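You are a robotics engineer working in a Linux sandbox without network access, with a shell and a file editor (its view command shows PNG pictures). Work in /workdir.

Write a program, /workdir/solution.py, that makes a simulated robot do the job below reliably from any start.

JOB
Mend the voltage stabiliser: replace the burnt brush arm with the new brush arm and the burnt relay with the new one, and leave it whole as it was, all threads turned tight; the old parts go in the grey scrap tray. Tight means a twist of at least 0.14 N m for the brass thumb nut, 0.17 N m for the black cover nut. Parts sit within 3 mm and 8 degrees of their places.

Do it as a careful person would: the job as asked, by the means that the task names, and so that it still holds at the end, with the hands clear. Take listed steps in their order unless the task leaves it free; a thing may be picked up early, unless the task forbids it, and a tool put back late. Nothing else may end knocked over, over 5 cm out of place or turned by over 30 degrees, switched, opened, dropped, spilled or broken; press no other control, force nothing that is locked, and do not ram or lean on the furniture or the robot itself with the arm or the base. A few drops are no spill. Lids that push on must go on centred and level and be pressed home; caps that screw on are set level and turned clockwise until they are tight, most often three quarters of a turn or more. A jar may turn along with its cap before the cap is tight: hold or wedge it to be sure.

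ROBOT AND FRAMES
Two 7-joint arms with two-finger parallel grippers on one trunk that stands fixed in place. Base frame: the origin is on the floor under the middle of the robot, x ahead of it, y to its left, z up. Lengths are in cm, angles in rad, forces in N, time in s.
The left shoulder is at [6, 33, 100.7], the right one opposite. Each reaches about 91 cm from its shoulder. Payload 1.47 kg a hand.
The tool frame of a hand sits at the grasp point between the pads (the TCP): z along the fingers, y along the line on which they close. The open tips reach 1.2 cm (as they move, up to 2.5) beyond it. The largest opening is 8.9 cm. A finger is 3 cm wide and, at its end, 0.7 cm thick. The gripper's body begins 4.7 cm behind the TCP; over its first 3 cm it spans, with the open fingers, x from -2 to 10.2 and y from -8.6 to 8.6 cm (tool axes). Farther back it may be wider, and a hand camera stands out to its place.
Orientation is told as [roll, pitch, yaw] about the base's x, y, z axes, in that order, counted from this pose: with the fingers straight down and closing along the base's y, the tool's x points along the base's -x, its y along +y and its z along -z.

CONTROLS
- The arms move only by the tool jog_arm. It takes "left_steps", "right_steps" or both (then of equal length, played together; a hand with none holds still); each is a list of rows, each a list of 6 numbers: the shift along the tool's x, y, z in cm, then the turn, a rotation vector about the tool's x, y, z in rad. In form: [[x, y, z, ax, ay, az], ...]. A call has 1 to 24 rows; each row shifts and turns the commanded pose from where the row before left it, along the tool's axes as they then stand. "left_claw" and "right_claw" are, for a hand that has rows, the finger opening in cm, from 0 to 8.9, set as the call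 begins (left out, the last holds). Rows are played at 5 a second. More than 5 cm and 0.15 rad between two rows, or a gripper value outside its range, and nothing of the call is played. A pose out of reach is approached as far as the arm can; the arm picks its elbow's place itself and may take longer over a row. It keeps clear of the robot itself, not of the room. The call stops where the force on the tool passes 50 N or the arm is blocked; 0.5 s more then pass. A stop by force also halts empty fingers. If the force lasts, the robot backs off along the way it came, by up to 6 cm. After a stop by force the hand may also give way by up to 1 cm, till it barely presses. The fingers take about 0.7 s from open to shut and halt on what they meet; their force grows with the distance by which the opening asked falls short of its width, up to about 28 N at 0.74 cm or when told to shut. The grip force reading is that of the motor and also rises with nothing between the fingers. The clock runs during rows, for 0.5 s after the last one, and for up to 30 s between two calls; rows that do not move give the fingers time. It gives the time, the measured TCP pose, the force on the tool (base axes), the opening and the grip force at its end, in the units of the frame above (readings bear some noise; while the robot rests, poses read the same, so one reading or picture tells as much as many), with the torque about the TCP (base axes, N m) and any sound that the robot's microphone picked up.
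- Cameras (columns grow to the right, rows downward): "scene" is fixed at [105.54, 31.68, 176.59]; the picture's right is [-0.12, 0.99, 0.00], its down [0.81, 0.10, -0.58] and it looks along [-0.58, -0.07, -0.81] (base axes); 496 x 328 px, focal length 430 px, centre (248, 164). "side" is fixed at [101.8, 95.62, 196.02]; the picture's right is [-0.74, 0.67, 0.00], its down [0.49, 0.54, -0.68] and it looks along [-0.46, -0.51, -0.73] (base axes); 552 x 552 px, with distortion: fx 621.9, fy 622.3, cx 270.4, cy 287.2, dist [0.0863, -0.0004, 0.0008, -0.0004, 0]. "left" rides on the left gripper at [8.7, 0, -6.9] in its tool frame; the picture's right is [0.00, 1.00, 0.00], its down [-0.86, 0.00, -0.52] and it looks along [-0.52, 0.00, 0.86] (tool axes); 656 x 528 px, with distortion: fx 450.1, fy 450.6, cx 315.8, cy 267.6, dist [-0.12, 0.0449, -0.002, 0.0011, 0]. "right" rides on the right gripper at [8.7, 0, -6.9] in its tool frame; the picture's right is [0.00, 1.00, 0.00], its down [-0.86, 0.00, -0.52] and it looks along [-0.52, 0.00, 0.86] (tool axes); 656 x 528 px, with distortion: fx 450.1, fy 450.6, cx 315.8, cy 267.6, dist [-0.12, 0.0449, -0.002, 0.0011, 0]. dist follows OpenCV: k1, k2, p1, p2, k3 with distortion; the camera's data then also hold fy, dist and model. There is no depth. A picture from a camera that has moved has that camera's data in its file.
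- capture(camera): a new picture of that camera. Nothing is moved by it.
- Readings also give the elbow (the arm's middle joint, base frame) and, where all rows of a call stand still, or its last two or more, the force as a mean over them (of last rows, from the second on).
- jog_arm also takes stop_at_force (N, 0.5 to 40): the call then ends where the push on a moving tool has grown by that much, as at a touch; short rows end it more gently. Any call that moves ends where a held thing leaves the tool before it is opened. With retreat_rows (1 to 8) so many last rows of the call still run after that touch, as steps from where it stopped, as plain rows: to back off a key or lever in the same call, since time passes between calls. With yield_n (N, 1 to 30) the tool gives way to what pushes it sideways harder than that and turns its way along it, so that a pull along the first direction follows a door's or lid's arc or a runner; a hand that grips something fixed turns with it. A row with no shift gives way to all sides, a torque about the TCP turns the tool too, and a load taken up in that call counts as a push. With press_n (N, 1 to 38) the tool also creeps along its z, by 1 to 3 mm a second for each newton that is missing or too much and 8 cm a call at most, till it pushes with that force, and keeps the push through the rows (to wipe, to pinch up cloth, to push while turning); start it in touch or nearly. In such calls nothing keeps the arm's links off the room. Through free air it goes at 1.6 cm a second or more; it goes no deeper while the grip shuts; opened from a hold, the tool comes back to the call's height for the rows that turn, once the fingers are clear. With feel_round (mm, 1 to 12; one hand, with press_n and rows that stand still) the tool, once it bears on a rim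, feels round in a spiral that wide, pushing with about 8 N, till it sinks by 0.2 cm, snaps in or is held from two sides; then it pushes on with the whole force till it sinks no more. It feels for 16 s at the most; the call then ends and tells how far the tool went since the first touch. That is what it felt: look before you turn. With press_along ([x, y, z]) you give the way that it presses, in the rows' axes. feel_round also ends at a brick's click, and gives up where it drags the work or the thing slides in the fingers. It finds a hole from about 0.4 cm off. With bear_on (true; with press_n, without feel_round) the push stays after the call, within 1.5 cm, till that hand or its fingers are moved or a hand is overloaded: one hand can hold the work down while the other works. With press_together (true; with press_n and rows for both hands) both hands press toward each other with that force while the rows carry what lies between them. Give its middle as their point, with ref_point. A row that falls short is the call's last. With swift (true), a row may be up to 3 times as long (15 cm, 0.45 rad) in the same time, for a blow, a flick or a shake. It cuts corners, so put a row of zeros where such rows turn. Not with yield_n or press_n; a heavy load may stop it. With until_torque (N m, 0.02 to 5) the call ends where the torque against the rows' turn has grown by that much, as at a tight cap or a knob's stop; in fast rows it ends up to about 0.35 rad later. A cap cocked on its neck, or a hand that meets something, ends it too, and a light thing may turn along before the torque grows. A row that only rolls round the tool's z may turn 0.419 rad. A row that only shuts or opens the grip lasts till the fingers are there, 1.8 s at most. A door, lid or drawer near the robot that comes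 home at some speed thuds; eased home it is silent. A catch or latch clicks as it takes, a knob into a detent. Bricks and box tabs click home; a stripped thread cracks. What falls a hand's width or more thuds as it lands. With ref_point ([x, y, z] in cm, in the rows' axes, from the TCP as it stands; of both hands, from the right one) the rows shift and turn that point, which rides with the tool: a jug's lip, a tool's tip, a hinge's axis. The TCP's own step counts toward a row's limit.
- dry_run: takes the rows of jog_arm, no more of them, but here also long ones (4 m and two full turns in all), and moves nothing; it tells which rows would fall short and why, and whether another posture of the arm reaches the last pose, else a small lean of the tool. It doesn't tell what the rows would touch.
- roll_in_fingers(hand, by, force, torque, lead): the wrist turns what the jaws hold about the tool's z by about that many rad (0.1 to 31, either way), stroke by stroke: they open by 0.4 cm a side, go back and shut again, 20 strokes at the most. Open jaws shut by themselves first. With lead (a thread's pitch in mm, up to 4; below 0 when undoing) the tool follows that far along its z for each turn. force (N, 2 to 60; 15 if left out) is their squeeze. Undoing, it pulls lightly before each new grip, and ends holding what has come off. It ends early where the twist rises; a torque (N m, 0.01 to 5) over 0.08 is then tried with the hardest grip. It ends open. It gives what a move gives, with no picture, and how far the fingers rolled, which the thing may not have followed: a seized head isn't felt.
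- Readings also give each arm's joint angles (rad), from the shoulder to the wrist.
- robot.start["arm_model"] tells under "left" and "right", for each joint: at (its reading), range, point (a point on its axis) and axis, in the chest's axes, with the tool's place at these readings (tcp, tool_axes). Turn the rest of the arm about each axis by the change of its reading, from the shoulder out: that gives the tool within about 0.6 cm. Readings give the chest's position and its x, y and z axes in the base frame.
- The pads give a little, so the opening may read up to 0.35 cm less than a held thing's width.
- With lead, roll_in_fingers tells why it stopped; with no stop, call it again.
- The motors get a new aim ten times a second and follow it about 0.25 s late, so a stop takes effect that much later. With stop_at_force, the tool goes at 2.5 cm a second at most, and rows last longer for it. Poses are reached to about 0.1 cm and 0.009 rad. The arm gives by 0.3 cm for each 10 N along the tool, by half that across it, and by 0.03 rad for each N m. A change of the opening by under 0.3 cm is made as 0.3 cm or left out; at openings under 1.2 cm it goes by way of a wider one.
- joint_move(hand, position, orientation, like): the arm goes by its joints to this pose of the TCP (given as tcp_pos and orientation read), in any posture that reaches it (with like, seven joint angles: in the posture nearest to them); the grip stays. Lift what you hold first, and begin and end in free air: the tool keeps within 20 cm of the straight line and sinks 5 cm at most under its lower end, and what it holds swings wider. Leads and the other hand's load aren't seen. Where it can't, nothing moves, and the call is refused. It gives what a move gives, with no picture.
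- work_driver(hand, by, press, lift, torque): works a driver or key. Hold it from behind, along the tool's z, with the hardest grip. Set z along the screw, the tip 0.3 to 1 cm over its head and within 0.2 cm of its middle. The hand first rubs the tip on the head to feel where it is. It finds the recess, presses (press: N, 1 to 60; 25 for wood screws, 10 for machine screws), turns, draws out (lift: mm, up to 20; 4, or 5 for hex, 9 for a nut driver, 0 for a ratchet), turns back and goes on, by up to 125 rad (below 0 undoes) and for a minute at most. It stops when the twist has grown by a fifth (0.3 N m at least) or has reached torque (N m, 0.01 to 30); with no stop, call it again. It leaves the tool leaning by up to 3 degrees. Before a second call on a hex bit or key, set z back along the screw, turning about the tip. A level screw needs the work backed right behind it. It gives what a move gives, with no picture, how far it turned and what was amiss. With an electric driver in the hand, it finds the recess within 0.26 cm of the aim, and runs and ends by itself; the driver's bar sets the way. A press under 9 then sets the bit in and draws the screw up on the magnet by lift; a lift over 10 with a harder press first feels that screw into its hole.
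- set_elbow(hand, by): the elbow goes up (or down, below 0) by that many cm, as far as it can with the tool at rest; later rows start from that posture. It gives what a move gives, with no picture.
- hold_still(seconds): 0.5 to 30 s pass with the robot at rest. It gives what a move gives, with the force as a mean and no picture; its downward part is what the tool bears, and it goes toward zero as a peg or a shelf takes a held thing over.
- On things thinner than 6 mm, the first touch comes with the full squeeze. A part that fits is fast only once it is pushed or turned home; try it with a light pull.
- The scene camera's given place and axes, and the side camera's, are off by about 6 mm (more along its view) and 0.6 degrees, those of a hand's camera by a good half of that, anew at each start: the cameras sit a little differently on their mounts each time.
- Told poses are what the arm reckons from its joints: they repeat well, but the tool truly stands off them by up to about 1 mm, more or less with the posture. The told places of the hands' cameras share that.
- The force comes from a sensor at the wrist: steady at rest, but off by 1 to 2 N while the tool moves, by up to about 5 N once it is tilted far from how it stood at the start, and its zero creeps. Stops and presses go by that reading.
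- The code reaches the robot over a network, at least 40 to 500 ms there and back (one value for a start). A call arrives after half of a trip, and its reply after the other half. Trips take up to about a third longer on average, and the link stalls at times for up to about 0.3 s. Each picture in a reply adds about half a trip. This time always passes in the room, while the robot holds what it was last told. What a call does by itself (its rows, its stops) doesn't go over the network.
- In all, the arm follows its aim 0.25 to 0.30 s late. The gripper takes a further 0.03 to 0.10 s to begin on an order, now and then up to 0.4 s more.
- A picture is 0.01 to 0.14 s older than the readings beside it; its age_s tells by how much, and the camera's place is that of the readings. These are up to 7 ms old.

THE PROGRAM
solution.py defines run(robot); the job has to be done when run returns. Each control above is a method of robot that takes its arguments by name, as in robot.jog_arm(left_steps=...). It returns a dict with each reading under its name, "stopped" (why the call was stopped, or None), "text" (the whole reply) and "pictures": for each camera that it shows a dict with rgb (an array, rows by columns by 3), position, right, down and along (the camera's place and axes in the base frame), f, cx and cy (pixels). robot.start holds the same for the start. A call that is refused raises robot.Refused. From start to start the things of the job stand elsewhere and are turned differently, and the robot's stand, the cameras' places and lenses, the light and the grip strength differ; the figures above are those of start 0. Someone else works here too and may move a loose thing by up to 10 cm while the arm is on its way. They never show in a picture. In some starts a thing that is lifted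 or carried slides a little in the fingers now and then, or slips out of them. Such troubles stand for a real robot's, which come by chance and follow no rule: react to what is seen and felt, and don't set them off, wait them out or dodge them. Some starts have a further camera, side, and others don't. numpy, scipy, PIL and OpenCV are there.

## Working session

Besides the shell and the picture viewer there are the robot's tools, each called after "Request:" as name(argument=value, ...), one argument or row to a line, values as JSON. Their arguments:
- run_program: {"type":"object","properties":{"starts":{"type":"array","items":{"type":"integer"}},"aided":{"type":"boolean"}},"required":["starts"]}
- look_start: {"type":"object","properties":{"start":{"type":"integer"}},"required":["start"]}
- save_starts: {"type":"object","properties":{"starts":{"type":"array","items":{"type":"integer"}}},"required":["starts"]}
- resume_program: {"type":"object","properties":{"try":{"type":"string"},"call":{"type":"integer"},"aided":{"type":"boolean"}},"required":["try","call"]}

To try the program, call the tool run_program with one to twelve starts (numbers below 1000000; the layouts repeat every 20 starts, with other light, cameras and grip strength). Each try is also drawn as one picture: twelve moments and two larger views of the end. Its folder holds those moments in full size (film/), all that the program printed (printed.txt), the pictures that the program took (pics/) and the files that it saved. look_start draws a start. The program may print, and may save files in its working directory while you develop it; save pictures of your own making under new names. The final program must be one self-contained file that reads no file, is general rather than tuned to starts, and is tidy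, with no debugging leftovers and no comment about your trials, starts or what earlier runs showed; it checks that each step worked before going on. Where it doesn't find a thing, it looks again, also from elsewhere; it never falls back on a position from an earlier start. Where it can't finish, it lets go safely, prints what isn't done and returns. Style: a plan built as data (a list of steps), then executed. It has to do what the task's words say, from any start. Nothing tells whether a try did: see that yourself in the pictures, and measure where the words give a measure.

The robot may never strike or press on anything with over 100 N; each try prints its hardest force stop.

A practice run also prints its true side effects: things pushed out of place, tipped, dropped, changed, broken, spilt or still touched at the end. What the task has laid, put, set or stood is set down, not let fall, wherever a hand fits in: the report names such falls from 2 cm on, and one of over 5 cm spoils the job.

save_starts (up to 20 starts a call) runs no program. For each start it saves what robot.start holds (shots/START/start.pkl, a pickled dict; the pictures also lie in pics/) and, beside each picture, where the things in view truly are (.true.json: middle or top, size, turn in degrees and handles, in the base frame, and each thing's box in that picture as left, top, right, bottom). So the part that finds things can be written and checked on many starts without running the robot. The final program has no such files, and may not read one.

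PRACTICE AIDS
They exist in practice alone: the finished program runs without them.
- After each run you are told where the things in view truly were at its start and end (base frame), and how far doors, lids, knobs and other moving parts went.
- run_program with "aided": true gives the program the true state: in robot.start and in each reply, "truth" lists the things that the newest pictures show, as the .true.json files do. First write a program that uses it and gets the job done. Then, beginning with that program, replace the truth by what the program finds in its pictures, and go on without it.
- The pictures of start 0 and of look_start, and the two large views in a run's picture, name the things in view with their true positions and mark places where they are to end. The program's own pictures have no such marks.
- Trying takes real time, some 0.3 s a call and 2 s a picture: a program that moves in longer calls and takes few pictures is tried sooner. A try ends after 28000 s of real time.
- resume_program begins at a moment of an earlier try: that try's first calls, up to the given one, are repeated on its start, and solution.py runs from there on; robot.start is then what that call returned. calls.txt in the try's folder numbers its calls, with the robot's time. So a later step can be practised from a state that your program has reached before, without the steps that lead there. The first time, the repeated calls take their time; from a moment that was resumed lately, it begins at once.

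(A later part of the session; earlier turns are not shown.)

```bash
cd /workdir && cat src/f_job.py
```

```text
# ---------------------------------------------------------------- handling the parts

TWISTS = {"brass nut": 0.24, "first cover nut": 0.27, "second cover nut": 0.27}  # N m, well over tight
HANDLE = grip_from_above(SHAPES["cover"], 10.15)._replace(opening=3.4)


class Job(Bench):
    """The steps of the job. Each can be run again after a trouble, from whatever state that has left."""

    def __init__(self, robot):
        super().__init__(robot)
        self.home = None  # where the stabiliser stood, while it is drawn nearer
        self.holding_down = False
        self.outline = None  # where the camera saw the part in the hand, in the tool's frame
        self.doubts = 0  # how many troubles there were with the present grasp

    def fits(self, tool, grip, relief):
        """Whether the hand can be at a pose, and come to it from above."""
        hand = self.left
        return (hand.overreach(tool.raised(4)) <= 0.6 and abs(hand.twist_at(tool)) < 2.8
                and relief.room(tool, grip) > 0.17 and hand.linkage.ease(tool) > 0.1)

    def strain(self, tool):
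        """A cost for how far the wrist is rolled at a pose."""
        return 0.1 * self.left.twist_at(tool) ** 2

    def choices(self, name, *places):
        """The grips that fit a part where it lies, best first; the wrist's roll at further places counts too."""
        part, relief = self.at[name], self.relief(without=name)
        options = grips(SHAPES[name], part)
        if name == "cover":
            options = [HANDLE, HANDLE._replace(pose=HANDLE.pose.turned(np.pi))]
        options.sort(key=lambda grip: grip.cost + sum(self.strain(p @ grip.pose) for p in (part, *places)))
        return (grip for grip in options if self.fits(part @ grip.pose, grip, relief))

    def reach(self, name, grip):
        """Brings the open fingers down around a part, after a last look."""
        hand, shape = self.left, SHAPES[name]
        seen = self.casing() if name in self.fitted else name
        last = self.at[name]
        self.descend((last @ grip.pose).raised(shape.size * (name != "cover") + 0.8 + 2 * (name == "cover")), grip.opening)
        if not self.sight(seen, self.look()) and seen == name:
            self.find(name)
            if self.at[name].away(last) > 0.5:
                raise Trouble(f"the {name} is no longer where it was")
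            self.descend((last @ grip.pose).raised(3.2), grip.opening)
        goal = self.at[name] @ grip.pose
        hand.move(goal.at_height(hand.pose.p[2]))
        if hand.feel(goal, 6, 0.4):
            raise Trouble(f"the fingers met something on their way to the {name}")
        hand.settle(goal)

    def shut_on(self, name, grip):
        hand = self.left
        hand.claw(0)
        if abs(hand.opening - grip.width + 0.03) > 0.3:
            hand.claw(grip.opening)
            raise Trouble(f"the fingers did not close on the {name}")

    def keep(self, name, grip):
        """Notes that a part is in the hand: squared and centred by the fingers."""
        planned, shape = grip.pose.inverse(), SHAPES[name]
        miss = self.left.pose.inverse() @ self.middle(name) - planned @ shape.middle
        self.held, self.grip, self.grasp = name, grip, planned.shifted(np.clip(miss, -0.3, 0.3) * [1, 0, 1])
        self.left.load, self.doubts = grip.width, 0
        self.outline = self.held_outline(self.left.view(), self.grasp)

    def take(self, name, grip):
        """Picks a part up."""
        self.reach(name, grip)
        self.shut_on(name, grip)
        self.keep(name, grip)
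        self.lift_out(name)

    def lift_out(self, name):
        """Draws the part in the hand straight up, until it is free of its seat."""
        hand, fitted = self.left, name in self.fitted
        self.fitted.discard(name)
        if hand.feel(hand.pose.raised(SEATS[name].entry + 0.4 if fitted else 1.2), 9, 0.4):
            raise Trouble(f"the {name} is caught")
        if name == "cover":
            hand.move(hand.pose.raised(8 * fitted + 0.5), pace=0.8)

    def held_outline(self, view, near):
        """Where a view shows the part in the hand, in the tool's frame; None if it is not clearly seen."""
        shifts = [0, 0, 0], [0, 0, 0.4], [0.3, 0, 0.2], [-0.3, 0, 0.2]
        pose, grade = match([view], SHAPES[self.held], [view.tool @ near.shifted(by) for by in shifts],
                            (0, 2, 4), 0.25, 0.2, view.tool.R)
        return view.tool.inverse() @ pose if grade >= GOOD else None

    def check_grasp(self, view):
        """Corrects how the part sits in the fingers, if it has slid since they closed on it."""
        before, now = self.outline, self.outline and self.held_outline(view, self.outline)
        points = SHAPES[self.held].solids[0]
        if now and length((now @ points - before @ points).mean(0)) > 0.2:
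            self.grasp, self.outline = now @ before.inverse() @ self.grasp, now

    def let_go(self, rest):
        hand, name = self.left, self.held
        hand.ease_off(rest)
        self.at[name] = hand.pose @ self.grasp
        hand.load, self.held = 0.0, None
        hand.claw(self.grip.opening)

    def landing(self, name, grip, grasp, axes, place, relief):
        """The tool's pose with a part's middle over a place and lowered to rest, and the gap then left under it."""
        shape = SHAPES[name]
        tool = Pose(place - axes @ (grasp @ shape.middle), axes)
        under_part, under_hand = relief.gap(tool @ grasp @ shape.points, 0.8), relief.room(tool, grip) - 0.2
        return tool.raised(-min(under_part, under_hand)), max(under_part - under_hand, 0.0)

    def set_down(self, goal):
        """Lowers the part in the hand until it rests, near a pose of the tool, and lets it go."""
        hand = self.left
        self.descend(goal.raised(2.2))
        rest = hand.weigh()
        if not hand.feel(goal.raised(0.5), 4, 0.3) and not hand.feel(goal.raised(-1.2)):
            raise Trouble(f"the {self.held} found nothing to rest on")
        self.let_go(rest)

    # ---- parking parts, and standing them up

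    def parking(self, name, options):
        """A grip out of some, and the tool's pose that then sets a part on the bench as upright as it can be."""
        hand, shape, relief = self.left, SHAPES[name], self.relief()
        places = self.free_places(name, np.zeros((1, 3)))
        if not places:
            raise Trouble("there is no free place on the bench")
        flat, ways = Relief(self.level, []), []
        for grip, grasp in options:
            up = grasp.R[:, 2] * (-np.sign(grasp.R[2, 2]) if shape.period == 0 else 1)
            side = np.cross([0, 1, 0], up if abs(up[1]) < 0.5 else grasp.R[:, 0])
            for top, rank in ((up, 0), (side, 8), (-side, 8), (np.cross(side, [0, 1, 0]), 9), (np.cross([0, 1, 0], side), 9)):
                tilt = np.arctan2(top[0], -top[2])
                for short in (0.0, 0.4)[:1 + (rank == 0 and shape.high[2] < 2)]:
                    lean = tilt - np.clip(tilt, -short, short)
                    if abs(top[1]) < 0.5 and -0.75 < lean < 1.15 and top @ up > -0.5:
                        axes = DOWN @ rot([0, -lean, 0])
                        drop = self.landing(name, grip, grasp, axes, places[0].p, flat)[1]
                        if drop < 0.6 * (shape.high[2] < 2 or rank > 0) + 0.02:
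                            ways.append((grip.cost + rank + abs(lean) + 2 * drop + 2 * short, grip, grasp, lean))
        for _, grip, grasp, lean in sorted(ways, key=lambda way: way[0])[:40]:
            for place in places[:400:20]:
                turns = [hand.down_at(place.p, twist).R @ rot([0, -lean, 0]) for twist in (0, 0.8, -0.8, 1.6, -1.6, 2.4, -2.4)]
                outward = rot_z(hand.linkage.bearing(place.p))[:, 0] * bool(shape.period)
                for axes in sorted(turns, key=lambda R: round(R @ grasp.R[:, 2] @ outward * 2)):
                    tool, _ = self.landing(name, grip, grasp, axes, place.p, flat)
                    if self.fits(tool, grip, relief):
                        return grip, tool
        raise Trouble(f"there is no way to set the {name} down")

    def park(self):
        """Sets the part in the hand down on a free place of the bench."""
        name = self.held
        if name == "cover":
            goal = self.reserved["cover"].raised(-0.8) @ self.grasp.inverse()
        else:
            _, goal = self.parking(name, [(self.grip, self.grasp)])
        self.set_down(goal)
        pose = self.at[name]
        if name == "cover" or (SHAPES[name].period == 0 and abs(pose.R[2, 2]) > 0.99):
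            pose = at_rest(SHAPES[name], pose)
            self.at[name] = pose.raised(self.level - (pose @ SHAPES[name].points)[:, 2].min())
        else:
            self.astray.add(name)

    def stand_up(self, name):
        """Moves a loose part to the open bench, turning it towards upright."""
        options = [(grip, grip.pose.inverse()) for grip in self.choices(name)]
        if not options:
            raise Trouble(f"there is no way to grip the {name}")
        grip, _ = self.parking(name, options)
        self.take(name, grip)
        self.park()

    # ---- taking parts out

    def nut_grip(self, name, twist):
        grip, seat = grip_from_above(SHAPES[name], 0.28), self.seat(name)
        self.at[name] = seat
        return grip._replace(pose=seat.inverse() @ self.left.down_at(seat @ grip.pose.p, twist))

    def wind_back(self, name, grip, twist, height):
        """Rolls the open fingers back for a new stroke, and keeps them centred on a nut."""
        hand = self.left
        hand.roll(twist - hand.twist, then=[STILL])
        centred = Pose(self.seat(name) @ grip.pose.p, rot_z(hand.pose.yaw + np.pi) @ DOWN).raised(height)
        if length(centred.p - hand.pose.p) > 0.12:
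            hand.move(centred)

    def unscrew(self, name):
        """Turns a nut off its stud, and keeps hold of it."""
        hand, grip = self.left, self.nut_grip(name, STROKE)
        self.reach(name, grip)
        for stroke in range(14):
            height = min(0.08 * stroke, 0.45)
            if stroke:
                self.wind_back(name, grip, STROKE, height)
            rest = hand.weigh()
            self.shut_on(name, grip)
            hand.roll(-STROKE - hand.twist, PITCH, then=[hand.rise(0.2), STILL, STILL, STILL])
            if hand.force[2] - rest > -1.8:
                hand.jog([hand.rise(0.3), STILL, STILL, STILL])
                if hand.force[2] - rest > -2.5:
                    self.at[name] = hand.pose @ grip.pose.inverse()
                    self.keep(name, grip)
                    self.lift_out(name)
                    return
                hand.jog([hand.rise(-0.3)])
            hand.jog([hand.rise(-0.2)])
            hand.claw(grip.opening)
        raise Trouble(f"the {name} does not come off")

    def hold_pose(self):
        """The right hand's pose with its finger tips on a wall beside the relay, and the side of that wall."""
        hand, chassis, found = self.right, self.at["chassis"], []
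        for side, along in ((-1, 6.9), (1, 4.8)):
            for bearing, worth in ((50, 1.0), (130, 1.0), (35, 0.5), (22, 0.3)):
                for tilt in np.radians([60, 68, 52]):
                    roll = -side * np.pi / 2 * (1 if bearing < 90 else -1)
                    R = leaning(chassis.yaw + side * np.radians(bearing) + np.pi, tilt, roll)
                    lowest = min((R @ [0, y, tip_reach(0)] for y in (-0.6, 0.6)), key=lambda p: p[2])
                    pose = Pose(chassis @ [along, side * 5.85, WALL_TOP] - lowest, R)
                    ease = min(hand.linkage.ease(pose), hand.linkage.ease(pose.raised(9)), 0.6)
                    found.append((worth * ease * (1 if side < 0 else 0.25), side, pose))
        ease, side, pose = max(found, key=lambda f: f[0])
        if ease <= 0:
            raise Trouble("the right hand cannot reach the chassis")
        return pose, side

    def hold_down(self, pose):
        hand = self.right
        self.holding_down = True
        hand.claw(0)
        hand.swing(pose.raised(9))
        hand.move(pose.raised(1.5), pace=2.0)
        hand.settle(pose.raised(1.5))
        if not hand.feel(pose.raised(-0.8), 4) or abs(hand.pose.p[2] - pose.p[2]) > 0.6:
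            raise Trouble("the right hand missed the chassis")
        hand.bear(30)

    def release_chassis(self):
        hand = self.right
        if self.holding_down:
            hand.relax()
            hand.move(hand.pose.raised(10), pace=1.5)
            hand.swing(self.right_rest())
            self.holding_down = False

    def unplug(self, name):
        """Pulls a relay out of its socket while the right hand holds the chassis down."""
        hand = self.left
        pose, side = self.hold_pose()
        grip = grip_from_above(SHAPES[name], 1.0, side * np.pi / 2)._replace(width=2.8, opening=3.8)
        self.at[name] = self.seat(name)
        self.travel((self.at[name] @ grip.pose).raised(12), grip.opening)
        self.hold_down(pose)
        self.reach(name, grip)
        rest, start = hand.weigh(), hand.pose.p[2]
        self.shut_on(name, grip)
        self.keep(name, grip)
        for _ in range(12):
            hand.jog([hand.rise(0.15)] * 2 + [STILL] * 3)
            if hand.pose.p[2] > start + 1.1 and hand.force[2] - rest > -3:
                self.fitted.discard(name)
                hand.move(hand.pose.raised(5), pace=1.5)
                return self.release_chassis()
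            if hand.force[2] - rest < -41:
                break
        raise Trouble(f"the {name} does not come out")

    def fetch(self, name):
        """Gets a part into the hand, off its seat or from wherever it lies."""
        if self.held == name:
            return
        self.find(name, STROKE - 0.6 if name in TWISTS and name in self.fitted else None)
        if name in self.fitted and name in TWISTS:
            return self.unscrew(name)
        if name in self.fitted and SEATS[name] is RELAY_SEAT:
            return self.unplug(name)
        grip = next(self.choices(name), None)
        if grip is None:
            raise Trouble(f"there is no way to grip the {name}")
        self.take(name, grip)

    def take_off(self, name):
        """Takes a part off the stabiliser and sets it on the bench."""
        self.fetch(name)
        self.park()

    def scrap_pose(self):
        """The tool's pose that lays the part in the hand on a free part of the scrap tray's floor."""
        hand, relief, tray, shape = self.left, self.relief(), self.at["scrap tray"], SHAPES[self.held]
        bearing, found = hand.linkage.bearing(tray.p), []
        for tilt in np.radians([0, 12, 24, 36, 46, 55, 63]):
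            for twist in (0, np.pi / 2, -np.pi / 2):
                axes = leaning(bearing, tilt, np.pi + twist)
                for shift in lattice(3, 1.0):
                    tool, _ = self.landing(self.held, self.grip, self.grasp, axes, tray @ shift, relief)
                    part = tray.inverse() @ tool @ self.grasp @ shape.points
                    spare = (SHAPES["scrap tray"].high - np.abs(part))[:, :2].min()
                    if spare > 1.2 and part[:, 2].min() < 2.1 and hand.overreach(tool.raised(5)) <= 0.6:
                        crowding = max(3 - length(shift), 0) * 0.15 + max(2.2 - spare, 0)
                        found.append((tilt + 0.2 * abs(twist) + part[:, 2].min() + crowding, tool))
        for _, tool in sorted(found, key=lambda f: f[0]):
            if hand.linkage.ease(tool) > 0.1:
                return tool
        raise Trouble("there is no way into the scrap tray")

    def scrap(self, name):
        """Lays a burnt part in the scrap tray."""
        self.fetch(name)
        self.check_grasp(self.left.view())
        self.find("scrap tray", 0.0)
        self.descend(self.scrap_pose().raised(4))
        last = self.at["scrap tray"]
        if not self.sight("scrap tray", self.look(), 13) or self.at["scrap tray"].away(last) > 0.6:
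            self.find("scrap tray", 0.0)
        self.set_down(self.scrap_pose())
        lying = upright(*self.middle(name), self.at[name].yaw).at_height(self.level + 0.7)
        self.at[name] = lying.shifted(-lying.R @ SHAPES[name].middle * [1, 1, 0])

    # ---- putting parts in

    def seating(self, name, grip, grasp, relief):
        """The tool's pose that has a part on its seat, if there is room for the hand."""
        turns = np.arange(0, 2 * np.pi, np.pi / 6) if SHAPES[name].period == 0 else [0.0]
        tools = sorted((self.seat(name).turned(turn) @ grasp.inverse() for turn in turns), key=self.strain)
        return next((tool for tool in tools if self.fits(tool, grip, relief)), None)

    def fetch_for_seat(self, name):
        """Gets a part into the hand in a grip with which it can be put on its seat."""
        for _ in range(5):
            if self.held != name:
                self.find(name)
            if self.held == name or name in self.fitted:
                self.fetch(name)
                if self.seating(name, self.grip, self.grasp, self.relief()):
                    return
                self.park()
                continue
            relief, seats = self.relief(without=name), [self.seat(name)] * bool(SHAPES[name].period)
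            options = self.choices(name, *seats) if self.at[name].tilt < 0.3 else ()
            grip = next((g for g in options if g.cost < 3.3 and self.seating(name, g, g.pose.inverse(), relief)), None)
            if grip:
                return self.take(name, grip)
            self.stand_up(name)
        raise Trouble(f"the {name} cannot be held the right way")

    def present(self, name):
        """Brings a part to just above its seat. Gives the tool's pose with the part seated, and the free force."""
        hand, entry = self.left, 8.8 if name == "cover" else SEATS[name].entry
        if not self.held:
            self.find("chassis")
        self.fetch_for_seat(name)
        planned = self.seating(name, self.grip, self.grasp, self.relief())
        seated = self.seat(name).inverse() @ planned @ self.grasp
        self.travel(planned.raised(entry + 1.4))
        if name != "cover" and not self.sight(self.casing(), self.look(), 13):
            self.find("chassis")
        self.descend((self.seat(name) @ seated @ self.grasp.inverse()).raised(entry + 1.4))
        view = hand.view()
        self.check_grasp(view)
        if name != "cover":
            self.sight(self.casing(), view.hide(view.tool @ self.grasp @ SHAPES[name].points))
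        goal = self.seat(name) @ seated @ self.grasp.inverse()
        hand.move(goal.raised(entry + 0.5), pace=0.5)
        hand.settle(goal.raised(entry + 0.5))
        return goal, hand.weigh()

    def thread_on(self, goal, rest, depth):
        """Lowers a part over its studs, feeling round where it catches. Tells whether it got to within a depth."""
        hand = self.left
        for _ in range(3):
            hand.feel(hand.pose.at_height(goal.p[2] - 0.4), 3.5, 0.12 if hand.pose.p[2] < goal.p[2] + 3 else 0.25)
            for options in ({}, {"feel_round": 4}):
                caught = hand.pose.p[2]
                if caught - goal.p[2] < depth:
                    return True
                hand.press(7, 0.4 if options else 1, **options)
                if hand.pose.p[2] < caught - 0.3:
                    break
            else:
                return False
            hand.ease_off(rest)
        return hand.pose.p[2] - goal.p[2] < depth

    def leave_fitted(self, name, rest):
        self.let_go(rest)
        self.fitted.add(name)
        self.at[name] = self.seat(name)

    def proud(self, name):
        """How much higher a fitted part stands than it does when home, as the finger tips feel it."""
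        top = self.seat(name) @ (SHAPES[name].high * UP)
        return self.touch(top, self.seat(name).yaw) - top[2]

    def put_on(self, name):
        """Puts the cover over its studs, or the brush arm over its stud and pin."""
        hand = self.left
        goal, rest = self.present(name)
        if not self.thread_on(goal, rest, 0.35 if name == "cover" else 1.2):
            raise Trouble(f"the {name} does not go over its stud")
        hub = hand.pose @ self.grasp
        for turn in (0.07, -0.07, 0.14, -0.14, None):
            if hand.pose.p[2] - goal.p[2] < 0.35:
                return self.leave_fitted(name, rest)
            if turn is None:
                raise Trouble(f"the {name} does not go over its pin")
            hand.move((hub.turned(turn) @ self.grasp.inverse()).raised(0.3))
            hand.feel(hand.pose.at_height(goal.p[2] - 0.4), 4)

    def screw_on(self, name):
        """Puts a nut on its stud and turns it tight."""
        hand = self.left
        if name not in self.fitted:
            goal, rest = self.present(name)
            if not self.thread_on(goal, rest, SEATS[name].entry - 0.3):
                raise Trouble(f"the {name} does not go over its stud")
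            self.leave_fitted(name, rest)
            hand.move(hand.pose.raised(2.5))
        else:
            self.find(name)
        grip = self.nut_grip(name, -STROKE)
        self.reach(name, grip._replace(pose=grip.pose.raised(0.4)))
        for stroke in range(10):
            if stroke:
                self.wind_back(name, grip, -STROKE, max(0.45 - 0.08 * stroke, 0.05))
            self.shut_on(name, grip)
            hand.jog([hand.rise(-0.1)] * (stroke == 0))
            risen = hand.roll(STROKE - hand.twist, PITCH, until_torque=0.12)
            hand.claw(grip.opening)
            if risen and stroke > 2:
                break
        self.wind_back(name, grip, 0.0, 0.05)
        for _ in range(3):
            reply = self.robot.roll_in_fingers(hand="left", by=12, force=28, torque=TWISTS[name], lead=10 * PITCH)
            if "torque asked" in (hand.read(reply) or ""):
                break
            self.wind_back(name, grip, 0.0, 0.05)
        else:
            self.fetch(name)
            raise Trouble(f"the {name} does not get tight")
        if self.proud(name) > 0.25:
            self.fetch(name)
            raise Trouble(f"the {name} is tight before it is down")

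    def plug_in(self, name):
        """Puts a relay's blades into the socket and presses it home."""
        hand = self.left
        if name in self.fitted and not self.held:
            self.find(name)
        else:
            goal, rest = self.present(name)
            hand.feel(goal, 3, 0.1)
            for _ in range(2):
                if hand.pose.p[2] - goal.p[2] > 0.6:
                    hand.press(8, 0.4, feel_round=4)
                    hand.ease_off(rest)
            if hand.pose.p[2] - goal.p[2] > 0.68:
                raise Trouble(f"the {name} does not find its slots")
            hand.bear(36, goal.p[2] - 0.2)
            hand.relax()
            self.leave_fitted(name, rest)
        if self.proud(name) > 0.15:
            hand.bear(40)
            hand.relax()
            if self.proud(name) > 0.22:
                self.fetch(name)
                raise Trouble(f"the {name} is not home")

    # ---- the stabiliser as a whole

    def slide(self, goal):
        """Draws the closed stabiliser over the bench by its handle."""
        hand, grip = self.left, next(self.choices("cover"), HANDLE)
        self.reach("cover", grip)
        self.shut_on("cover", grip)
        start = hand.pose
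        hand.feel(start.shifted((goal.p - self.at["cover"].p) * [1, 1, 0]), 25, 0.3)
        hand.claw(grip.opening)
        self.update("cover", self.at["cover"].shifted((hand.pose.p - start.p) * [1, 1, 0]))
        self.find("cover")
        if self.at["cover"].away(goal) > 1:
            raise Trouble("the stabiliser did not slide to its place")

    def make_room(self):
        """Draws the stabiliser within reach if it is not, and chooses a place for its cover."""
        hand = self.left
        self.find("cover")
        cover = self.at["cover"]
        tools = [pointing_down(*(cover @ p)) for p in ([7, 4, 16], [-7, -4, 16], [0, 0, 24])]
        shift = max((hand.within_reach(tool).p - tool.p for tool in tools), key=length)
        if shift.any():
            self.home = self.home or cover
            self.slide(cover.shifted(shift + 0.7 * unit(shift)))
        places = self.free_places("cover", block((-8.6, 8.6), (-6.1, 6.1), (0,), 2))
        if not places:
            raise Trouble("there is no free place for the cover")
        self.reserved["cover"] = places[0]

    def put_back(self):
        if self.home:
            self.find("cover")
            self.slide(self.home)

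    def recover(self):
        """Frees both hands after a trouble, and notes a part that has left the fingers."""
        hand, name = self.left, self.held
        width, hand.load = hand.load, 0.0
        hand.relax()
        hand.weigh()
        if name and (hand.opening < 0.4 or name in self.fitted):
            self.held = None
            if name not in self.fitted:
                self.at[name] = hand.pose @ self.grasp
                self.astray.add(name)
            hand.claw(self.grip.opening)
        elif name:
            hand.load = hand.opening
            self.grip = self.grip._replace(width=width)
        hand.feel(hand.within_reach(hand.pose.raised(3)), 15, 0.5)
        self.release_chassis()
        self.doubts += 1
        if self.held and self.doubts > 1:
            self.park()

    def withdraw(self):
        """Takes the empty left hand away from the bench."""
        if self.held:
            self.park()
        self.travel(self.left.down_at(self.left.linkage.shoulder + [30, 18, 8]), 8.9)


PLAN = [
    ("survey",),
    ("calibrate",),
    ("find_spares",),
    ("make_room",),
    ("take_off", "first cover nut"),
    ("take_off", "second cover nut"),
    ("take_off", "cover"),
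    ("inspect",),
    ("take_off", "brass nut"),
    ("scrap", "burnt arm"),
    ("put_on", "new arm"),
    ("screw_on", "brass nut"),
    ("scrap", "burnt relay"),
    ("plug_in", "new relay"),
    ("put_on", "cover"),
    ("screw_on", "first cover nut"),
    ("screw_on", "second cover nut"),
    ("put_back",),
    ("withdraw",),
]
TRIES = 6


def attempt(job, step, *names):
    """Runs a step until it works. Gives None, or the last trouble."""
    trouble = None
    for _ in range(TRIES):
        try:
            if trouble:
                job.recover()
            getattr(job, step)(*names)
            return None
        except (Trouble, job.robot.Refused) as caught:
            trouble = caught
    return trouble


def run(robot):
    job = Job(robot)
    for index, step in enumerate(PLAN):
        trouble = attempt(job, *step)
        if trouble:
            print(f"Stopped: {trouble}. Not done:", "; ".join(" ".join(s).replace("_", " ") for s in PLAN[index:]))
            attempt(job, "recover")
            attempt(job, "withdraw")
            return
    print("The stabiliser is mended and closed.")
```

```bash
cd /workdir && cat src/e_bench.py src/d_room.py src/c_things.py
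```

```text
# ---------------------------------------------------------------- what is known of the bench

BENCH_GUESS = 76.0
GOOD = 0.5  # the grade from which a fit is believed
FIXTURES = ("cover", "chassis", "spares tray", "scrap tray")


class Bench:
    """Where the things are, and the looks and moves of the left hand that keep track of them."""

    def __init__(self, robot):
        self.robot = robot
        self.left, self.right = Hand(robot, "left"), Hand(robot, "right")
        self.level = BENCH_GUESS
        self.at = {}  # where each thing was last seen or put
        self.solids = {name: list(shape.solids) for name, shape in SHAPES.items()}
        self.fitted = {"chassis", "cover", "first cover nut", "second cover nut",
                       "brass nut", "burnt arm", "burnt relay"}
        self.seats = {name: seat.pose for name, seat in SEATS.items()}
        self.astray = set()  # the parts that may have fallen over or away
        self.held, self.grip, self.grasp = None, None, None  # the part in the left hand, and its pose in the tool's frame
        self.grid = np.stack(np.meshgrid(np.arange(15.0, 95), np.arange(-60.0, 110), indexing="ij"), -1)
        self.bare = None  # the cells of the grid where the bench is bare
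        self.reserved = {}  # the places kept free for things

    def seat(self, name):
        return self.at["chassis"] @ self.seats[name]

    def middle(self, name):
        return self.at[name] @ SHAPES[name].middle

    def casing(self):
        """What is to be seen of the stabiliser."""
        return "cover" if "cover" in self.fitted else "chassis"

    def update(self, name, pose):
        """Notes a thing's new pose; what is fitted to the stabiliser goes along with it."""
        if name == self.casing():
            change = pose @ self.at[name].inverse()
            self.at.update({other: change @ self.at[other] for other in self.fitted if other in self.at})
        self.at[name] = pose

    def relief(self, without=None):
        """The heights of all things but the part in the hand; of one more, only the body is left out."""
        return Relief(self.level, [pose @ solid for name, pose in self.at.items()
                                   if name != self.held and (name == without or name not in self.astray)
                                   for solid in self.solids[name][name == without:]])

    # ---- moving

    def travel(self, goal, claw=None):
        """Goes to a pose, or to as near above it as is safe, in an arc over what stands in the way."""
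        hand, relief, gap = self.left, self.relief(), 1.2 if self.held else 2.0
        load = self.grasp @ SHAPES[self.held].points if self.held else np.zeros((0, 3))

        def clear(pose, *openings):
            points = np.concatenate([load, *(p for o in openings for p in hand_points(round(o, 1), round(o, 1)))])
            return pose.p[2] + gap - relief.gap(pose @ points, 2.0)

        openings = hand.opening, hand.opening if claw is None else claw
        if clear(hand.pose, *openings) > hand.pose.p[2] + 0.3:
            hand.move(hand.within_reach(hand.pose.at_height(clear(hand.pose, *openings))), pace=1.5)
        way = hand.way_to(hand.within_reach(goal.at_height(max(goal.p[2], clear(goal, *openings)))), 2.8)
        need, index = np.array([clear(pose, *openings) for pose in way]), np.arange(len(way))
        heights = (need - 2.0 * np.maximum(np.abs(index - index[:, None]) - 1, 0)).max(1)
        way = [hand.within_reach(pose.at_height(max(height, pose.p[2]))) for pose, height in zip(way, heights)]
        if way[0].p[2] > hand.pose.p[2] + 1:
            hand.move(way[0], pace=2.0)
        hand.arrive([hand.pose] + way[1:], claw)

    def descend(self, goal, claw=None):
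        """Goes to above a pose, and then warily down to it."""
        self.travel(goal, claw)
        if length(goal.p - self.left.pose.p) > 0.3 and self.left.feel(goal, 7, 0.5):
            raise Trouble("the hand met something on its way down")

    # ---- looking

    def look(self):
        """A picture of the left camera, with the part in the hand left out."""
        view = self.left.view()
        return view.hide(view.tool @ self.grasp @ SHAPES[self.held].points) if self.held else view

    def look_at(self, place, distance, twist=None):
        """A picture from over a place; with no twist given, the wrist stays about as it is."""
        twist = np.clip(self.left.twist, -2, 2) if twist is None else twist
        self.travel(self.left.over(place, distance, twist), None if self.held else 7.0)
        return self.look()

    def sight(self, name, view, span=0.0):
        """Fits a thing in a view, at or within a span of where it was last seen."""
        shape, last = SHAPES[name], self.at[name]
        pose, grade = match([view], shape, around(last, 0.25))
        if grade < 0.65 and span:
            others = [p for other, p in self.at.items() if other not in (name, self.held, *FIXTURES)]
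            elsewhere, rival = spot(view, shape, last, span, avoid=() if name in FIXTURES else others)
            if rival > grade + 0.1:
                pose, grade = elsewhere, rival
        if grade < GOOD:
            return False
        if shape.period == np.pi and pose.R[:, 0] @ last.R[:, 0] < 0:
            pose = ends_swapped(shape, pose, pose.R[:, 2])
        self.update(name, pose)
        return True

    def find(self, name, twist=None):
        """Looks for a thing from above its last place, and then from elsewhere."""
        if name in self.fitted:
            name = self.casing()
        if name not in self.astray:
            near = 15 if name in FIXTURES else 11
            for distance, turn in ((near, twist), (22, 0.0), (22, 2.1), (22, -2.1))[:4 if name in FIXTURES else 2]:
                last = self.at[name]
                if self.sight(name, self.look_at(self.aim(name), distance, turn), 13):
                    if self.at[name].away(last) > 1:
                        self.look_round(name)
                        self.sight(name, self.look_at(self.aim(name), near, twist), 2)
                    return
        if name in FIXTURES and name not in self.astray:
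            raise Trouble(f"the {name} is not to be seen")
        self.locate(name)

    def aim(self, name):
        """The place to point at for a good view of a thing."""
        return self.at[name] @ [0, 0, 4] if name in ("cover", "chassis") else self.middle(name)

    def look_round(self, name):
        """Checks on the big things beside one that has moved."""
        beside = [other for other in FIXTURES if other not in (name, self.held, *self.astray)
                  and (other not in self.fitted or other == self.casing()) and self.at[other].away(self.at[name]) < 20]
        for other in beside:
            self.sight(other, self.look_at(self.aim(other), 20), 13)

    def locate(self, name):
        """Searches for a part that may lie anywhere and on any side, in wider and wider steps along the bench."""
        self.astray.add(name)
        self.fitted.discard(name)
        shape, last = SHAPES[name], self.middle(name)
        for shift in ((0, 0), (0, 0), (-6, 16), (-6, -16), (8, 16), (8, -16), (0, 36), (0, -36)):
            centre = np.r_[last[:2] + shift, self.level + 2]
            turn = np.clip(self.left.twist, -0.5, 0.5) + 0.0
            views = [self.look_at(centre, 21, turn + twist) for twist in (0.0, 2.0, -2.0)]
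            for other in FIXTURES:
                if other != name and other not in self.fitted - {self.casing()} and length(self.aim(other) - centre) < 16:
                    self.sight(other, views[0], 13)
            pose, grade = self.scan(name, views, centre)
            if grade > 0.3:
                views = [self.look_at(pose @ shape.middle, 12, turn + twist) for twist in (-2.0, 0.0, 2.0)]
                pose, grade = refit(views, shape, pose)
            if grade >= 0.42:
                self.at[name] = at_rest(shape, pose)
                self.astray.discard(name)
                self.note_if_fitted(name)
                return
        raise Trouble(f"the {name} is not to be seen")

    def scan(self, name, views, centre):
        """The best fit of a stray part in some views, lying on whatever is near a centre."""
        shape, relief = SHAPES[name], self.relief()
        if name == "cover":
            seeds = [Pose(centre).at_height(self.level + z) for z in (-0.8, 1.4)]
            return max((spot(view, shape, seed, 16, range(6)) for view in views for seed in seeds), key=lambda m: m[1])
        places = centre + lattice(15, 0.4, np.arange(-1.6, 11, 0.45))
        lying = (places[:, 2] > relief.under(places, 0) - 0.1) & (places[:, 2] < relief.under(places, 1.2) + shape.size)
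        return hunt(views, shape, places[lying])

    def note_if_fitted(self, name):
        """Counts a part that has dropped back onto its stud or into its socket as fitted."""
        if name not in self.seats or any(SEATS[other] is SEATS[name] for other in self.fitted & set(SEATS)):
            return
        offset = self.seat(name).inverse() @ self.at[name]
        if length(offset.p[:2]) < 0.5 and offset.tilt < 0.25 and abs(offset.p[2]) < 0.7 * SEATS[name].entry:
            self.fitted.add(name)

    # ---- the first looks

    def survey(self):
        """Finds the stabiliser, the trays and the bare bench."""
        height = BENCH_GUESS + 30
        self.right.swing(pointing_down(44, -20, height, -0.3))
        views = [self.right.view()]
        self.right.move(self.right_rest())
        self.left.swing(pointing_down(44, 58, height, -0.3))
        views.append(self.left.view())
        for y, yaw in ((30, 0.9), (6, 0.4)):
            self.left.move(pointing_down(48, y, height, yaw))
            views.append(self.left.view())
        views.append(room_view(self.robot.capture(camera="scene")["pictures"]["scene"]))
        for name in ("cover", "spares tray", "scrap tray"):
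            for y in (-5, 20, 45, None):
                pose, grade = max((spot(view, SHAPES[name], upright(55, 10, BENCH_GUESS), 55, (0, 1, 2, 5))
                                   for view in views[::-1]), key=lambda m: m[1])
                if grade >= GOOD + 0.05 or y is None:
                    break
                self.left.move(self.left.over(np.array([58, y, BENCH_GUESS]), 32, 1.5))
                views.append(self.left.view())
            if grade < GOOD:
                raise Trouble(f"the {name} is not to be seen")
            self.at[name] = pose.at_height(BENCH_GUESS)
        self.at["chassis"] = self.at["cover"]
        self.at.update({name: self.seat(name) for name in ("first cover nut", "second cover nut")})
        self.map_bench(views)

    def map_bench(self, views):
        cells = np.dstack([self.grid, np.full(self.grid.shape[:2], self.level)])
        wood, votes = 0.0, 0.0
        for view in views:
            pixels = view.project(cells)
            seen = view.sees(pixels) & ((cells - view.camera.p) @ view.camera.R[:, 2] > 5)
            wood = wood + seen * view.sample(cv2.GaussianBlur(view.cue("wood"), (0, 0), 2), pixels)
            votes = votes + seen
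        self.bare = cv2.medianBlur((wood > 0.4 * np.maximum(votes, 1)).astype(np.uint8), 5)

    def right_rest(self):
        return pointing_down(28, -52, self.level + 30, 1.2)

    def touch(self, spot_, yaw):
        """Feels with the shut finger tips for a surface near a point, and gives its height."""
        hand = self.left
        probe = pointing_down(*spot_, yaw).raised(tip_reach(0))
        probe = min(probe, probe.turned(np.pi), key=lambda pose: abs(hand.twist_at(pose)))
        self.descend(probe.raised(1.8), 0)
        if not hand.feel(probe.raised(-1.8), 3, 0.2):
            raise Trouble("the finger tips found nothing to touch")
        touched = hand.pose
        hand.move(touched.raised(0.5))
        hand.feel(touched.raised(-0.4), 3, 0.06)
        return hand.pose.p[2] - tip_reach(0)

    def calibrate(self):
        """Feels for the height of the cover, and corrects the left camera's mount by views of it."""
        hand = self.left
        hand.mount[:] = 0
        self.find("cover", 0.0)
        cover = self.at["cover"]
        spots_ = [cover @ [-s * 2.5, s * 3.6, COVER_TOP] for s in (1, -1)]
        self.level = self.touch(min(spots_, key=lambda p: hand.overreach(pointing_down(*p))), cover.yaw) - COVER_TOP
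        rise = self.level - cover.p[2]
        self.at = {name: pose.raised(rise) for name, pose in self.at.items()}
        along, views = rot_z(hand.linkage.bearing(cover.p)), []
        for shift, twist, height in (((0, 0), -2.3, 17), ((0, 0), -0.8, 23), ((0, 0), 0.8, 17), ((0, 0), 2.3, 23),
                                     ((-6, 6), 1.2, 18), ((-6, -6), -1.2, 18)):
            self.travel(hand.down_at(cover.p + along @ [*shift, rise + height], twist), 8.9)
            views.append(hand.view())
        nuts = [piece for s in (1, -1) for piece in (circle(7 * s, 4 * s, 10.6, 1.17, "-red", -1),
                                                     circle(7 * s, 4 * s, 10.6, 0.27, count=12))]
        edges = Samples(*SHAPES["cover"].edges.pieces, *nuts)
        pose, share, _ = fit(views, edges, self.at["cover"], reaches=(24, 16, 10, 6, 4, 3, 2), calibrate=True)
        if share < 0.6 or length(hand.mount[:3]) > 1.5:
            raise Trouble("the camera's views of the cover do not agree")
        self.update("cover", pose)

    def find_spares(self):
        """Finds the new parts in their tray."""
        self.find("spares tray", 0.0)
        tray = self.at["spares tray"]
        views = [self.look_at(tray.p, 16, twist) for twist in (0.6, -1.5)]
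        for name, height in (("new arm", 1.4), ("new relay", 1.7)):
            pose, grade = max((spot(view, SHAPES[name], tray.raised(height), 7) for view in views), key=lambda m: m[1])
            if grade >= GOOD:
                self.at[name] = pose
                self.solids["spares tray"].append(tray.inverse() @ pose @ HOLDERS[name])
            else:
                self.at[name] = tray
                self.locate(name)
        if self.at["new relay"].R[:, 0] @ self.at["new arm"].R[:, 0] < 0:
            self.at["new relay"] = self.at["new relay"].turned(np.pi)

    def inspect(self):
        """Finds which way round the open chassis stands, and where its parts sit."""
        chassis, shape = self.at["chassis"], SHAPES["chassis"]
        for twist in (None, 2.1, -2.1):
            view = self.look_at(self.aim("chassis"), 17, twist)
            pose, grade = match([view], shape, around(chassis, 0.25) + around(chassis.turned(np.pi), 0.25))
            if grade < GOOD:
                pose, grade = spot(view, shape, chassis, 13)
            if grade >= GOOD:
                break
        else:
            raise Trouble("the open chassis is not to be seen")
        if np.cos(pose.yaw - chassis.yaw) < 0:
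            for name in ("cover", "first cover nut", "second cover nut"):
                self.seats[name] = upright(0, 0, 0, np.pi) @ self.seats[name]
        self.at["chassis"] = pose
        self.at.update({name: self.seat(name) for name in ("brass nut", "burnt arm", "burnt relay")})

    # ---- free places

    def free_places(self, name, footprint):
        """Poses on the bare bench that have room for a footprint, the nearest to the stabiliser first."""
        taken = np.ones_like(self.bare)
        for other, pose in [*self.at.items(), *self.reserved.items()]:
            if other != name or other in self.fitted:
                outline = (pose @ SHAPES[other].points)[:, :2] - self.grid[0, 0]
                cv2.fillConvexPoly(taken, cv2.convexHull(outline[:, ::-1].round().astype(np.int32)), 0)
        inland = cv2.distanceTransform(np.pad(self.bare, 1), cv2.DIST_L2, 5)[1:-1, 1:-1]
        room = np.minimum(inland + 1.5, cv2.distanceTransform(taken, cv2.DIST_L2, 5)) * self.bare
        chassis, shoulder, found = self.at["chassis"], self.left.linkage.shoulder, []
        for turn in (0, 0.5, -0.5, 1, -1, np.pi / 2)[:6 if len(footprint) > 1 else 1]:
            cells = np.argwhere(room > 4)
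            spread = (footprint @ rot_z(chassis.yaw + turn).T)[:, :2].round().astype(int)
            covered = np.clip(cells[:, None] + spread, 0, np.array(room.shape) - 1)
            for cell, least in zip(cells, room[covered[..., 0], covered[..., 1]].min(1)):
                pose = upright(*self.grid[tuple(cell)], self.level, chassis.yaw + turn)
                radius = length((pose.p - shoulder)[:2])
                if least > 4 and 36 < radius < 65:
                    found.append((pose.away(chassis) + 6 * max(8.5 - least, 0) + 4 * abs(turn) + max(45 - radius, 0), pose))
        return [pose for _, pose in sorted(found, key=lambda f: f[0])]


# ---------------------------------------------------------------- room for the hand


class Relief:
    """The height of the bench and of what stands on it, as a map."""

    CORNER, CELL, CELLS = np.array([10.0, -70.0]), 0.1, np.array([900, 1900])

    def __init__(self, bench, solids):
        self.bench, self.solids, self.maps = bench, sorted(solids, key=lambda solid: solid[:, 2].max()), {}

    def cells(self, points):
        return np.clip((points[:, :2] - self.CORNER) / self.CELL + 0.5, 0, self.CELLS - 1).astype(np.int32)

    def under(self, points, margin):
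        """The greatest height within a margin of each point."""
        if margin not in self.maps:
            heights = self.maps[margin] = np.full(self.CELLS, self.bench, np.float32)
            for solid in self.solids:
                outline, top = cv2.convexHull(self.cells(solid)[:, ::-1].copy()), float(solid[:, 2].max())
                cv2.fillConvexPoly(heights, outline, top)
                cv2.polylines(heights, [outline], True, top, max(1, round(2 * margin / self.CELL)))
        return self.maps[margin][tuple(self.cells(points).T)]

    def gap(self, points, margin):
        """How far some points could sink before they met anything."""
        return float((points[:, 2] - self.under(points, margin)).min())

    def room(self, tool, grip):
        """How far the hand could sink at a pose, with its fingers anywhere between shut on a part and open."""
        fingers, body = hand_points(grip.width, grip.opening)
        return min(self.gap(tool @ fingers, 0.15), self.gap(tool @ body, 0.9) - 0.3)


@lru_cache(maxsize=None)
def hand_points(width, opening):
    """Points, in the tool's frame, on the fingers and on the rest of the hand."""
    tip, inner, outer = tip_reach(width), width / 2, opening / 2
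    fingers, body = [], [block((-2.3, 2.3), (-5.1, 5.1), (-8, -4.6), 1.3), drum(0, 0, np.arange(-20, -8, 1.3), 5, 24),
                         block((7, 10.7), (-2.5, 2.5), (-9.5, -6.2), 1.3), block((-5.5, 7), (-1.8, 1.8), (-8,), 1.3)]
    for side in (-1, 1):
        fingers += [block((-1.5, 1.5), side * np.array([inner + 0.1, outer + out]), tip - np.array(back), 0.45)
                    for out, back in ((0.7, (0, 1.1)), (1.2, (1.1, 3.8)), (2.0, (3.8, 5)))]
        body += [block((-1.3, 1.3), side * np.array([inner + 1, outer + 3.5]), (tip - 5,), 1.3),
                 block((-1, 1), side * np.array([3, 5.3 + 0.43 * opening]), (-8, -3.3 - 0.2 * width), 1.3)]
    return np.concatenate(fingers), np.concatenate(body)


# A way to hold a part: the tool's pose in the part's frame, the part's width there, and the opening around it.
Grip = namedtuple("Grip", "pose width opening cost")


def grip_from_above(shape, height, yaw=0.0):
    """The upright grip with the finger tips at a height on a part; its camera looks towards `yaw`."""
    width = float(np.abs(rot_z(yaw)[:2, 1]) @ (shape.high - shape.low)[:2])
    return Grip(pointing_down(*shape.aim[:2], height + tip_reach(width), yaw), width, width + 1.1, 0.0)


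def pinches(shape, up):
    """The level lines along which the fingers can close on a part: direction, width and the points they may meet."""
    extent = shape.high - shape.low
    inside = np.stack(np.meshgrid(*[np.linspace(-0.45, 0.45, 8)] * 3), -1).reshape(-1, 3) * extent
    lines = [(axis, axis @ extent, inside * (1 - axis)) for axis in np.eye(3)]
    if shape.period == 0:
        lines = [(spoke, extent[0], inside * UP) for spoke in spokes(16, 0)[:8]] + lines[2:]
    return [(axis, round(float(width), 2), np.unique(face, axis=0) + shape.middle)
            for axis, width, face in lines if abs(axis @ up) < 0.4 and width < 6]


def grips(shape, part):
    """The ways to hold a part that lies at a pose, best first."""
    up, found = part.R[2], []
    ground = (shape.solids[0] @ up).min()
    aside, depth = (a.ravel() for a in np.meshgrid([0, -0.5, 0.5, -1, 1, -1.4, 1.4],
                                                   [0.6, 0.5, 0.4, 0.28, 0.1, -0.15, -0.45]))
    for axis, width, face in pinches(shape, up):
        for y, tilt in ((y, tilt) for y in (axis, -axis) for tilt in np.radians(np.arange(-32, 65, 8))):
            z = rot(-tilt * y) @ unit(y * (y @ up) - up)
            R = np.c_[np.cross(y, z), y, z]
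            local = (face - shape.aim) @ R
            covered = ((np.abs(local[:, 0] + aside[:, None]) < 1.5) & (local[:, 2] < depth[:, None])).mean(1)
            tips = shape.aim + depth[:, None] * z - aside[:, None] * R[:, 0]
            lowest = tips @ up - 1.5 * abs(R[:, 0] @ up) - (width / 2 + 1.2) * abs(y @ up)
            cost = 2 * abs(tilt) + 3 * (1 - covered / max(covered.max(), 0.1)) + 0.5 * np.abs(aside) + 0.1 * width
            for k in np.flatnonzero((covered >= 0.24) & (lowest > ground + 0.18)):
                pose = Pose(tips[k] - tip_reach(width) * z, R)
                found += [Grip(pose, width, width + 1.1, cost[k]), Grip(pose, width, width + 0.6, cost[k] + 0.7)]
    return found


def at_rest(shape, pose):
    """A fitted pose in the form that the grips expect: a nut's axis pointing up, a near-level face level."""
    if shape.period == 0:
        if pose.R[2, 2] < 0:
            pose = ends_swapped(shape, pose, pose.R[:, 0])
        if pose.tilt > 0.01:
            x = unit(np.cross(UP, pose.R[:, 2]))
            pose = Pose(pose.p, np.c_[x, np.cross(pose.R[:, 2], x), pose.R[:, 2]])
    top = pose.R @ np.where(np.abs(pose.R[2]) == np.abs(pose.R[2]).max(), np.sign(pose.R[2]), 0)
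    if top[2] < np.cos(0.09):
        return pose
    R = rot(np.cross(top, UP)) @ pose.R
    return Pose(pose @ shape.middle - R @ shape.middle, R)


# ---------------------------------------------------------------- the things of the job


class Shape:
    """The model of a thing. Its frame lies at its foot, with x along its long side.

    `solids` are convex sets of points that enclose it; of a part, the first is the one to be held.
    `size` is its radius, `cue` its material, and it looks the same after a turn by `period` (0: after any).
    `rests` are the ways in which a part may come to lie, and `aim` is where it is best held.
    """

    def __init__(self, edges, marks, solids, size, period, cue="", rests=(np.eye(3),), aim=None):
        self.edges, self.marks, self.solids, self.size, self.period = edges, marks, solids, size, period
        self.cue, self.rests = cue, rests
        self.points = np.concatenate(solids)
        self.low, self.high = solids[0].min(0), solids[0].max(0)
        self.middle = (self.low + self.high) / 2
        self.aim = self.middle if aim is None else np.array(aim, float)


WALL_TOP, COVER_TOP, STUD_TOP = 8.8, 9.0, 10.2
HUB = (-2.6, 0.4)  # the middle of the coil, on the chassis
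PITCH = 0.1
ON_SIDE, ON_END, ON_TOP = rot([np.pi / 2, 0, 0]), rot([0, np.pi / 2, 0]), rot([np.pi, 0, 0])


def nut_shape(radius, height, cue):
    holes = on_face(UP, circle(0, 0, height, 0.27, count=16)) + on_face(-UP, circle(0, 0, 0, 0.27, count=16))
    return Shape(Samples(*drum_ridges(radius, height, cue, 32), *holes),
                 Samples(*halo(drum_ridges(radius, height, cue, 10), 0.4, 0.45)),
                 [drum(0, 0, (0, height), radius)], 1.8, 0, cue, (np.eye(3), ON_SIDE))


def arm_shape(cue):
    body = (-0.9, 4), (-0.8, 0.8), (0, 1)
    top = on_face(UP, *rectangle((2.1, 3.8), (-0.3, 0.3), 1.02, "yellow", gap=0.12),
                  circle(0, 0, 1, 0.27, count=12), circle(1.2, 0, 1, 0.21, count=12))
    underside = on_face(-UP, circle(0, 0, 0, 0.27, count=12), circle(1.2, 0, 0, 0.21, count=12))
    strip = spots("yellow", [(2.4, 0, 1), (3, 0, 1), (3.5, 0, 1)], UP)
    return Shape(Samples(*box_ridges(body, cue, 0.2), *top, *underside),
                 Samples(*halo(box_ridges(body, cue, 1.2), 0.3, 0.6), strip),
                 [block(*body, 1), block((3, 3.7), (-0.3, 0.3), (-0.6, 0))], 2.5, 2 * np.pi, cue,
                 (np.eye(3), ON_TOP, ON_SIDE, ON_SIDE.T, ON_END.T), (0.7, 0, 0.5))


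def relay_shape(cue):
    body = (-1.4, 1.4), (-1.05, 1.05), (0, 3.3)
    return Shape(Samples(*box_ridges(body, cue, 0.17)), Samples(*halo(box_ridges(body, cue, 1), 0.35, 0.6)),
                 [block(*body, 1), block((-0.75, 0.75), (-0.3, 0.3), (-0.8, 0))], 2.4, np.pi, cue,
                 (np.eye(3), ON_SIDE, ON_END))


def tray_shape(half_x, half_y, height, cue):
    x, y = np.array([-half_x, half_x]), np.array([-half_y, half_y])
    edges = Samples(*rectangle(x, y, height, cue, -1, 0.3, 1), *rectangle(x, y, 0.1, "", 1, 0.6, 1),
                    *rectangle(x + [0.3, -0.3], y + [0.3, -0.3], height, "", 1, 0.6, 1))
    marks = Samples(*rectangle(x * 0.82, y * 0.82, height / 2, cue, gap=3),
                    *[piece for other in ("-" + cue, "wood") for z, facing in ((height, -1), (0, 1))
                      for piece in rectangle(x * 1.18, y * 1.18, z, other, facing, 3)])
    rims = [block(x, s * (half_y - np.array([0, 0.7])), (0, height)) for s in (1, -1)]
    rims += [block(s * (half_x - np.array([0, 0.7])), y, (0, height)) for s in (1, -1)]
    return Shape(edges, marks, [block(x, y, (0, 0.35)), *rims], 8.5, np.pi)


def cover_shape():
    x, y = (-8.55, 8.55), (-6.1, 6.1)
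    skirts = [edge((8.55 * e, *a), (8.55 * e, *b), out, "red", (e, 0, 0), 0.6) for e in (1, -1)
              for a, b, out in (((-6.1, 0.8), (6.1, 0.8), (0, 0, -1)), ((-6.1, 1), (-6.1, 8.5), (0, -1, 0)),
                                ((6.1, 1), (6.1, 8.5), (0, 1, 0)))]
    edges = Samples(*rectangle(x, y, COVER_TOP, "red", -1, 0.3, 0.3),
                    *rectangle(x, y, COVER_TOP, "", 1, 0.4, 0.3), *skirts)
    marks = Samples(*rectangle((-7.4, 7.4), (-5, 5), COVER_TOP, "red", gap=3),
                    *[spots("red", [(8.55 * e, -5, 2), (8.55 * e, 5, 2)], (e, 0, 0)) for e in (1, -1)],
                    spots("cool", [(-2.5, 0, 12), (0, 0, 12), (2.5, 0, 12)]),
                    *rectangle((-9.7, 9.7), (-7.2, 7.2), COVER_TOP, "-red", -1, 3),
                    spots("-red", [(a, b, COVER_TOP) for a in (-6, 0, 6) for b in (-7.2, 7.2)]))
    solids = [block((-4.2, 4.2), (-0.7, 0.7), (9.8, 12), 2), block(x, y, (WALL_TOP, COVER_TOP), 2),
              *[block((8.55 * e,), y, (0.8, COVER_TOP), 2) for e in (1, -1)]]
    return Shape(edges, marks, solids, 7.0, np.pi, "red")


def chassis_shape():
    x, sides = (-8.2, 8.2), ((-6, -5.7), (5.7, 6))
    walls = [block(x, y, (0, WALL_TOP)) for y in sides]
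    screens = walls + [block((-5.8, 0.6), (-2.8, 3.6), (0, 4.9))]
    rims = [piece for y in sides for piece in rectangle(x, y, WALL_TOP, "white", gap=0.7)]
    ends = [edge((8.19 * e, *a), (8.19 * e, *b), (e, 0, 0), "white", (-e, 0, 0), 0.45) for e in (1, -1)
            for a, b in (((-5.7, 0.84), (5.7, 0.84)), ((-5.7, 1), (-5.7, WALL_TOP)), ((5.7, 1), (5.7, WALL_TOP)))]
    board = rectangle((2.2, 7.75), (-3.2, 2.8), 1.26, "green", gap=0.4)
    coil = [circle(*HUB, 5.01, 2.88, count=40), circle(*HUB, 5.53, 1.7, "", -1)]
    marks = Samples(circle(*HUB, 5, 3.3, "brown", count=10),
                    spots("green", [(7.2, 2.2, 1.26), (5.5, 2.2, 1.26), (7.3, -2.8, 1.26)]),
                    spots("white", [(a, b, 7.5) for a in (-7, -3.5, 0, 3.5, 7) for b in (-5.69, 5.69)]),
                    *rectangle((-9.4, 9.4), (-7, 7), WALL_TOP, "-white", -1, 3), solids=screens)
    solids = [block(x, (-6, 6), (0, 0.85)), *walls, block((2.2, 7.75), (-3.2, 2.8), (0, 1.4)),
              block((3.2, 6.35), (-2, 0.4), (0, 3.3)), drum(3, 1.9, (0, 2.7), 0.45),
              drum(*HUB, (0, 5), 4.05, 24), drum(*HUB, (0, 5.55), 1.7), drum(*HUB, (0, 7.65), 0.25),
              *[drum(7 * s, 4 * s, (0, z), r) for s in (1, -1) for z, r in ((WALL_TOP, 0.5), (STUD_TOP, 0.25))]]
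    return Shape(Samples(*rims, *ends, *board, *coil, solids=screens), marks, solids, 7.0, 2 * np.pi)


BLACK_NUT = nut_shape(1.17, 1.6, "cool")
SHAPES = {"cover": cover_shape(), "chassis": chassis_shape(),
          "spares tray": tray_shape(5.5, 7, 1.6, "green"), "scrap tray": tray_shape(6.5, 5.5, 2.8, "cool"),
          "first cover nut": BLACK_NUT, "second cover nut": BLACK_NUT, "brass nut": nut_shape(1.08, 1.5, "brass"),
          "burnt arm": arm_shape("soot"), "new arm": arm_shape("white"),
          "burnt relay": relay_shape("brown"), "new relay": relay_shape("yellow")}

# Where the parts belong on the chassis, and how far above that they first meet a stud or the socket.
Seat = namedtuple("Seat", "pose entry")
ARM_SEAT, RELAY_SEAT = Seat(upright(*HUB, 5.6), 2.05), Seat(upright(4.8, -0.8, 3.3), 0.8)
SEATS = {"cover": Seat(upright(0, 0, 0), 1.4), "brass nut": Seat(upright(*HUB, 6.6), 1.05),
         "first cover nut": Seat(upright(7, 4, COVER_TOP), 1.2),
         "second cover nut": Seat(upright(-7, -4, COVER_TOP), 1.2),
         "burnt arm": ARM_SEAT, "new arm": ARM_SEAT, "burnt relay": RELAY_SEAT, "new relay": RELAY_SEAT}

# The blocks that the new parts stand on in their tray, in the parts' frames.
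HOLDERS = {"new arm": block((-0.9, 2.7), (-1.05, 1.05), (-1, 0)),
           "new relay": block((-1.8, 1.8), (-1.4, 1.4), (-1.3, -0.8))}
```

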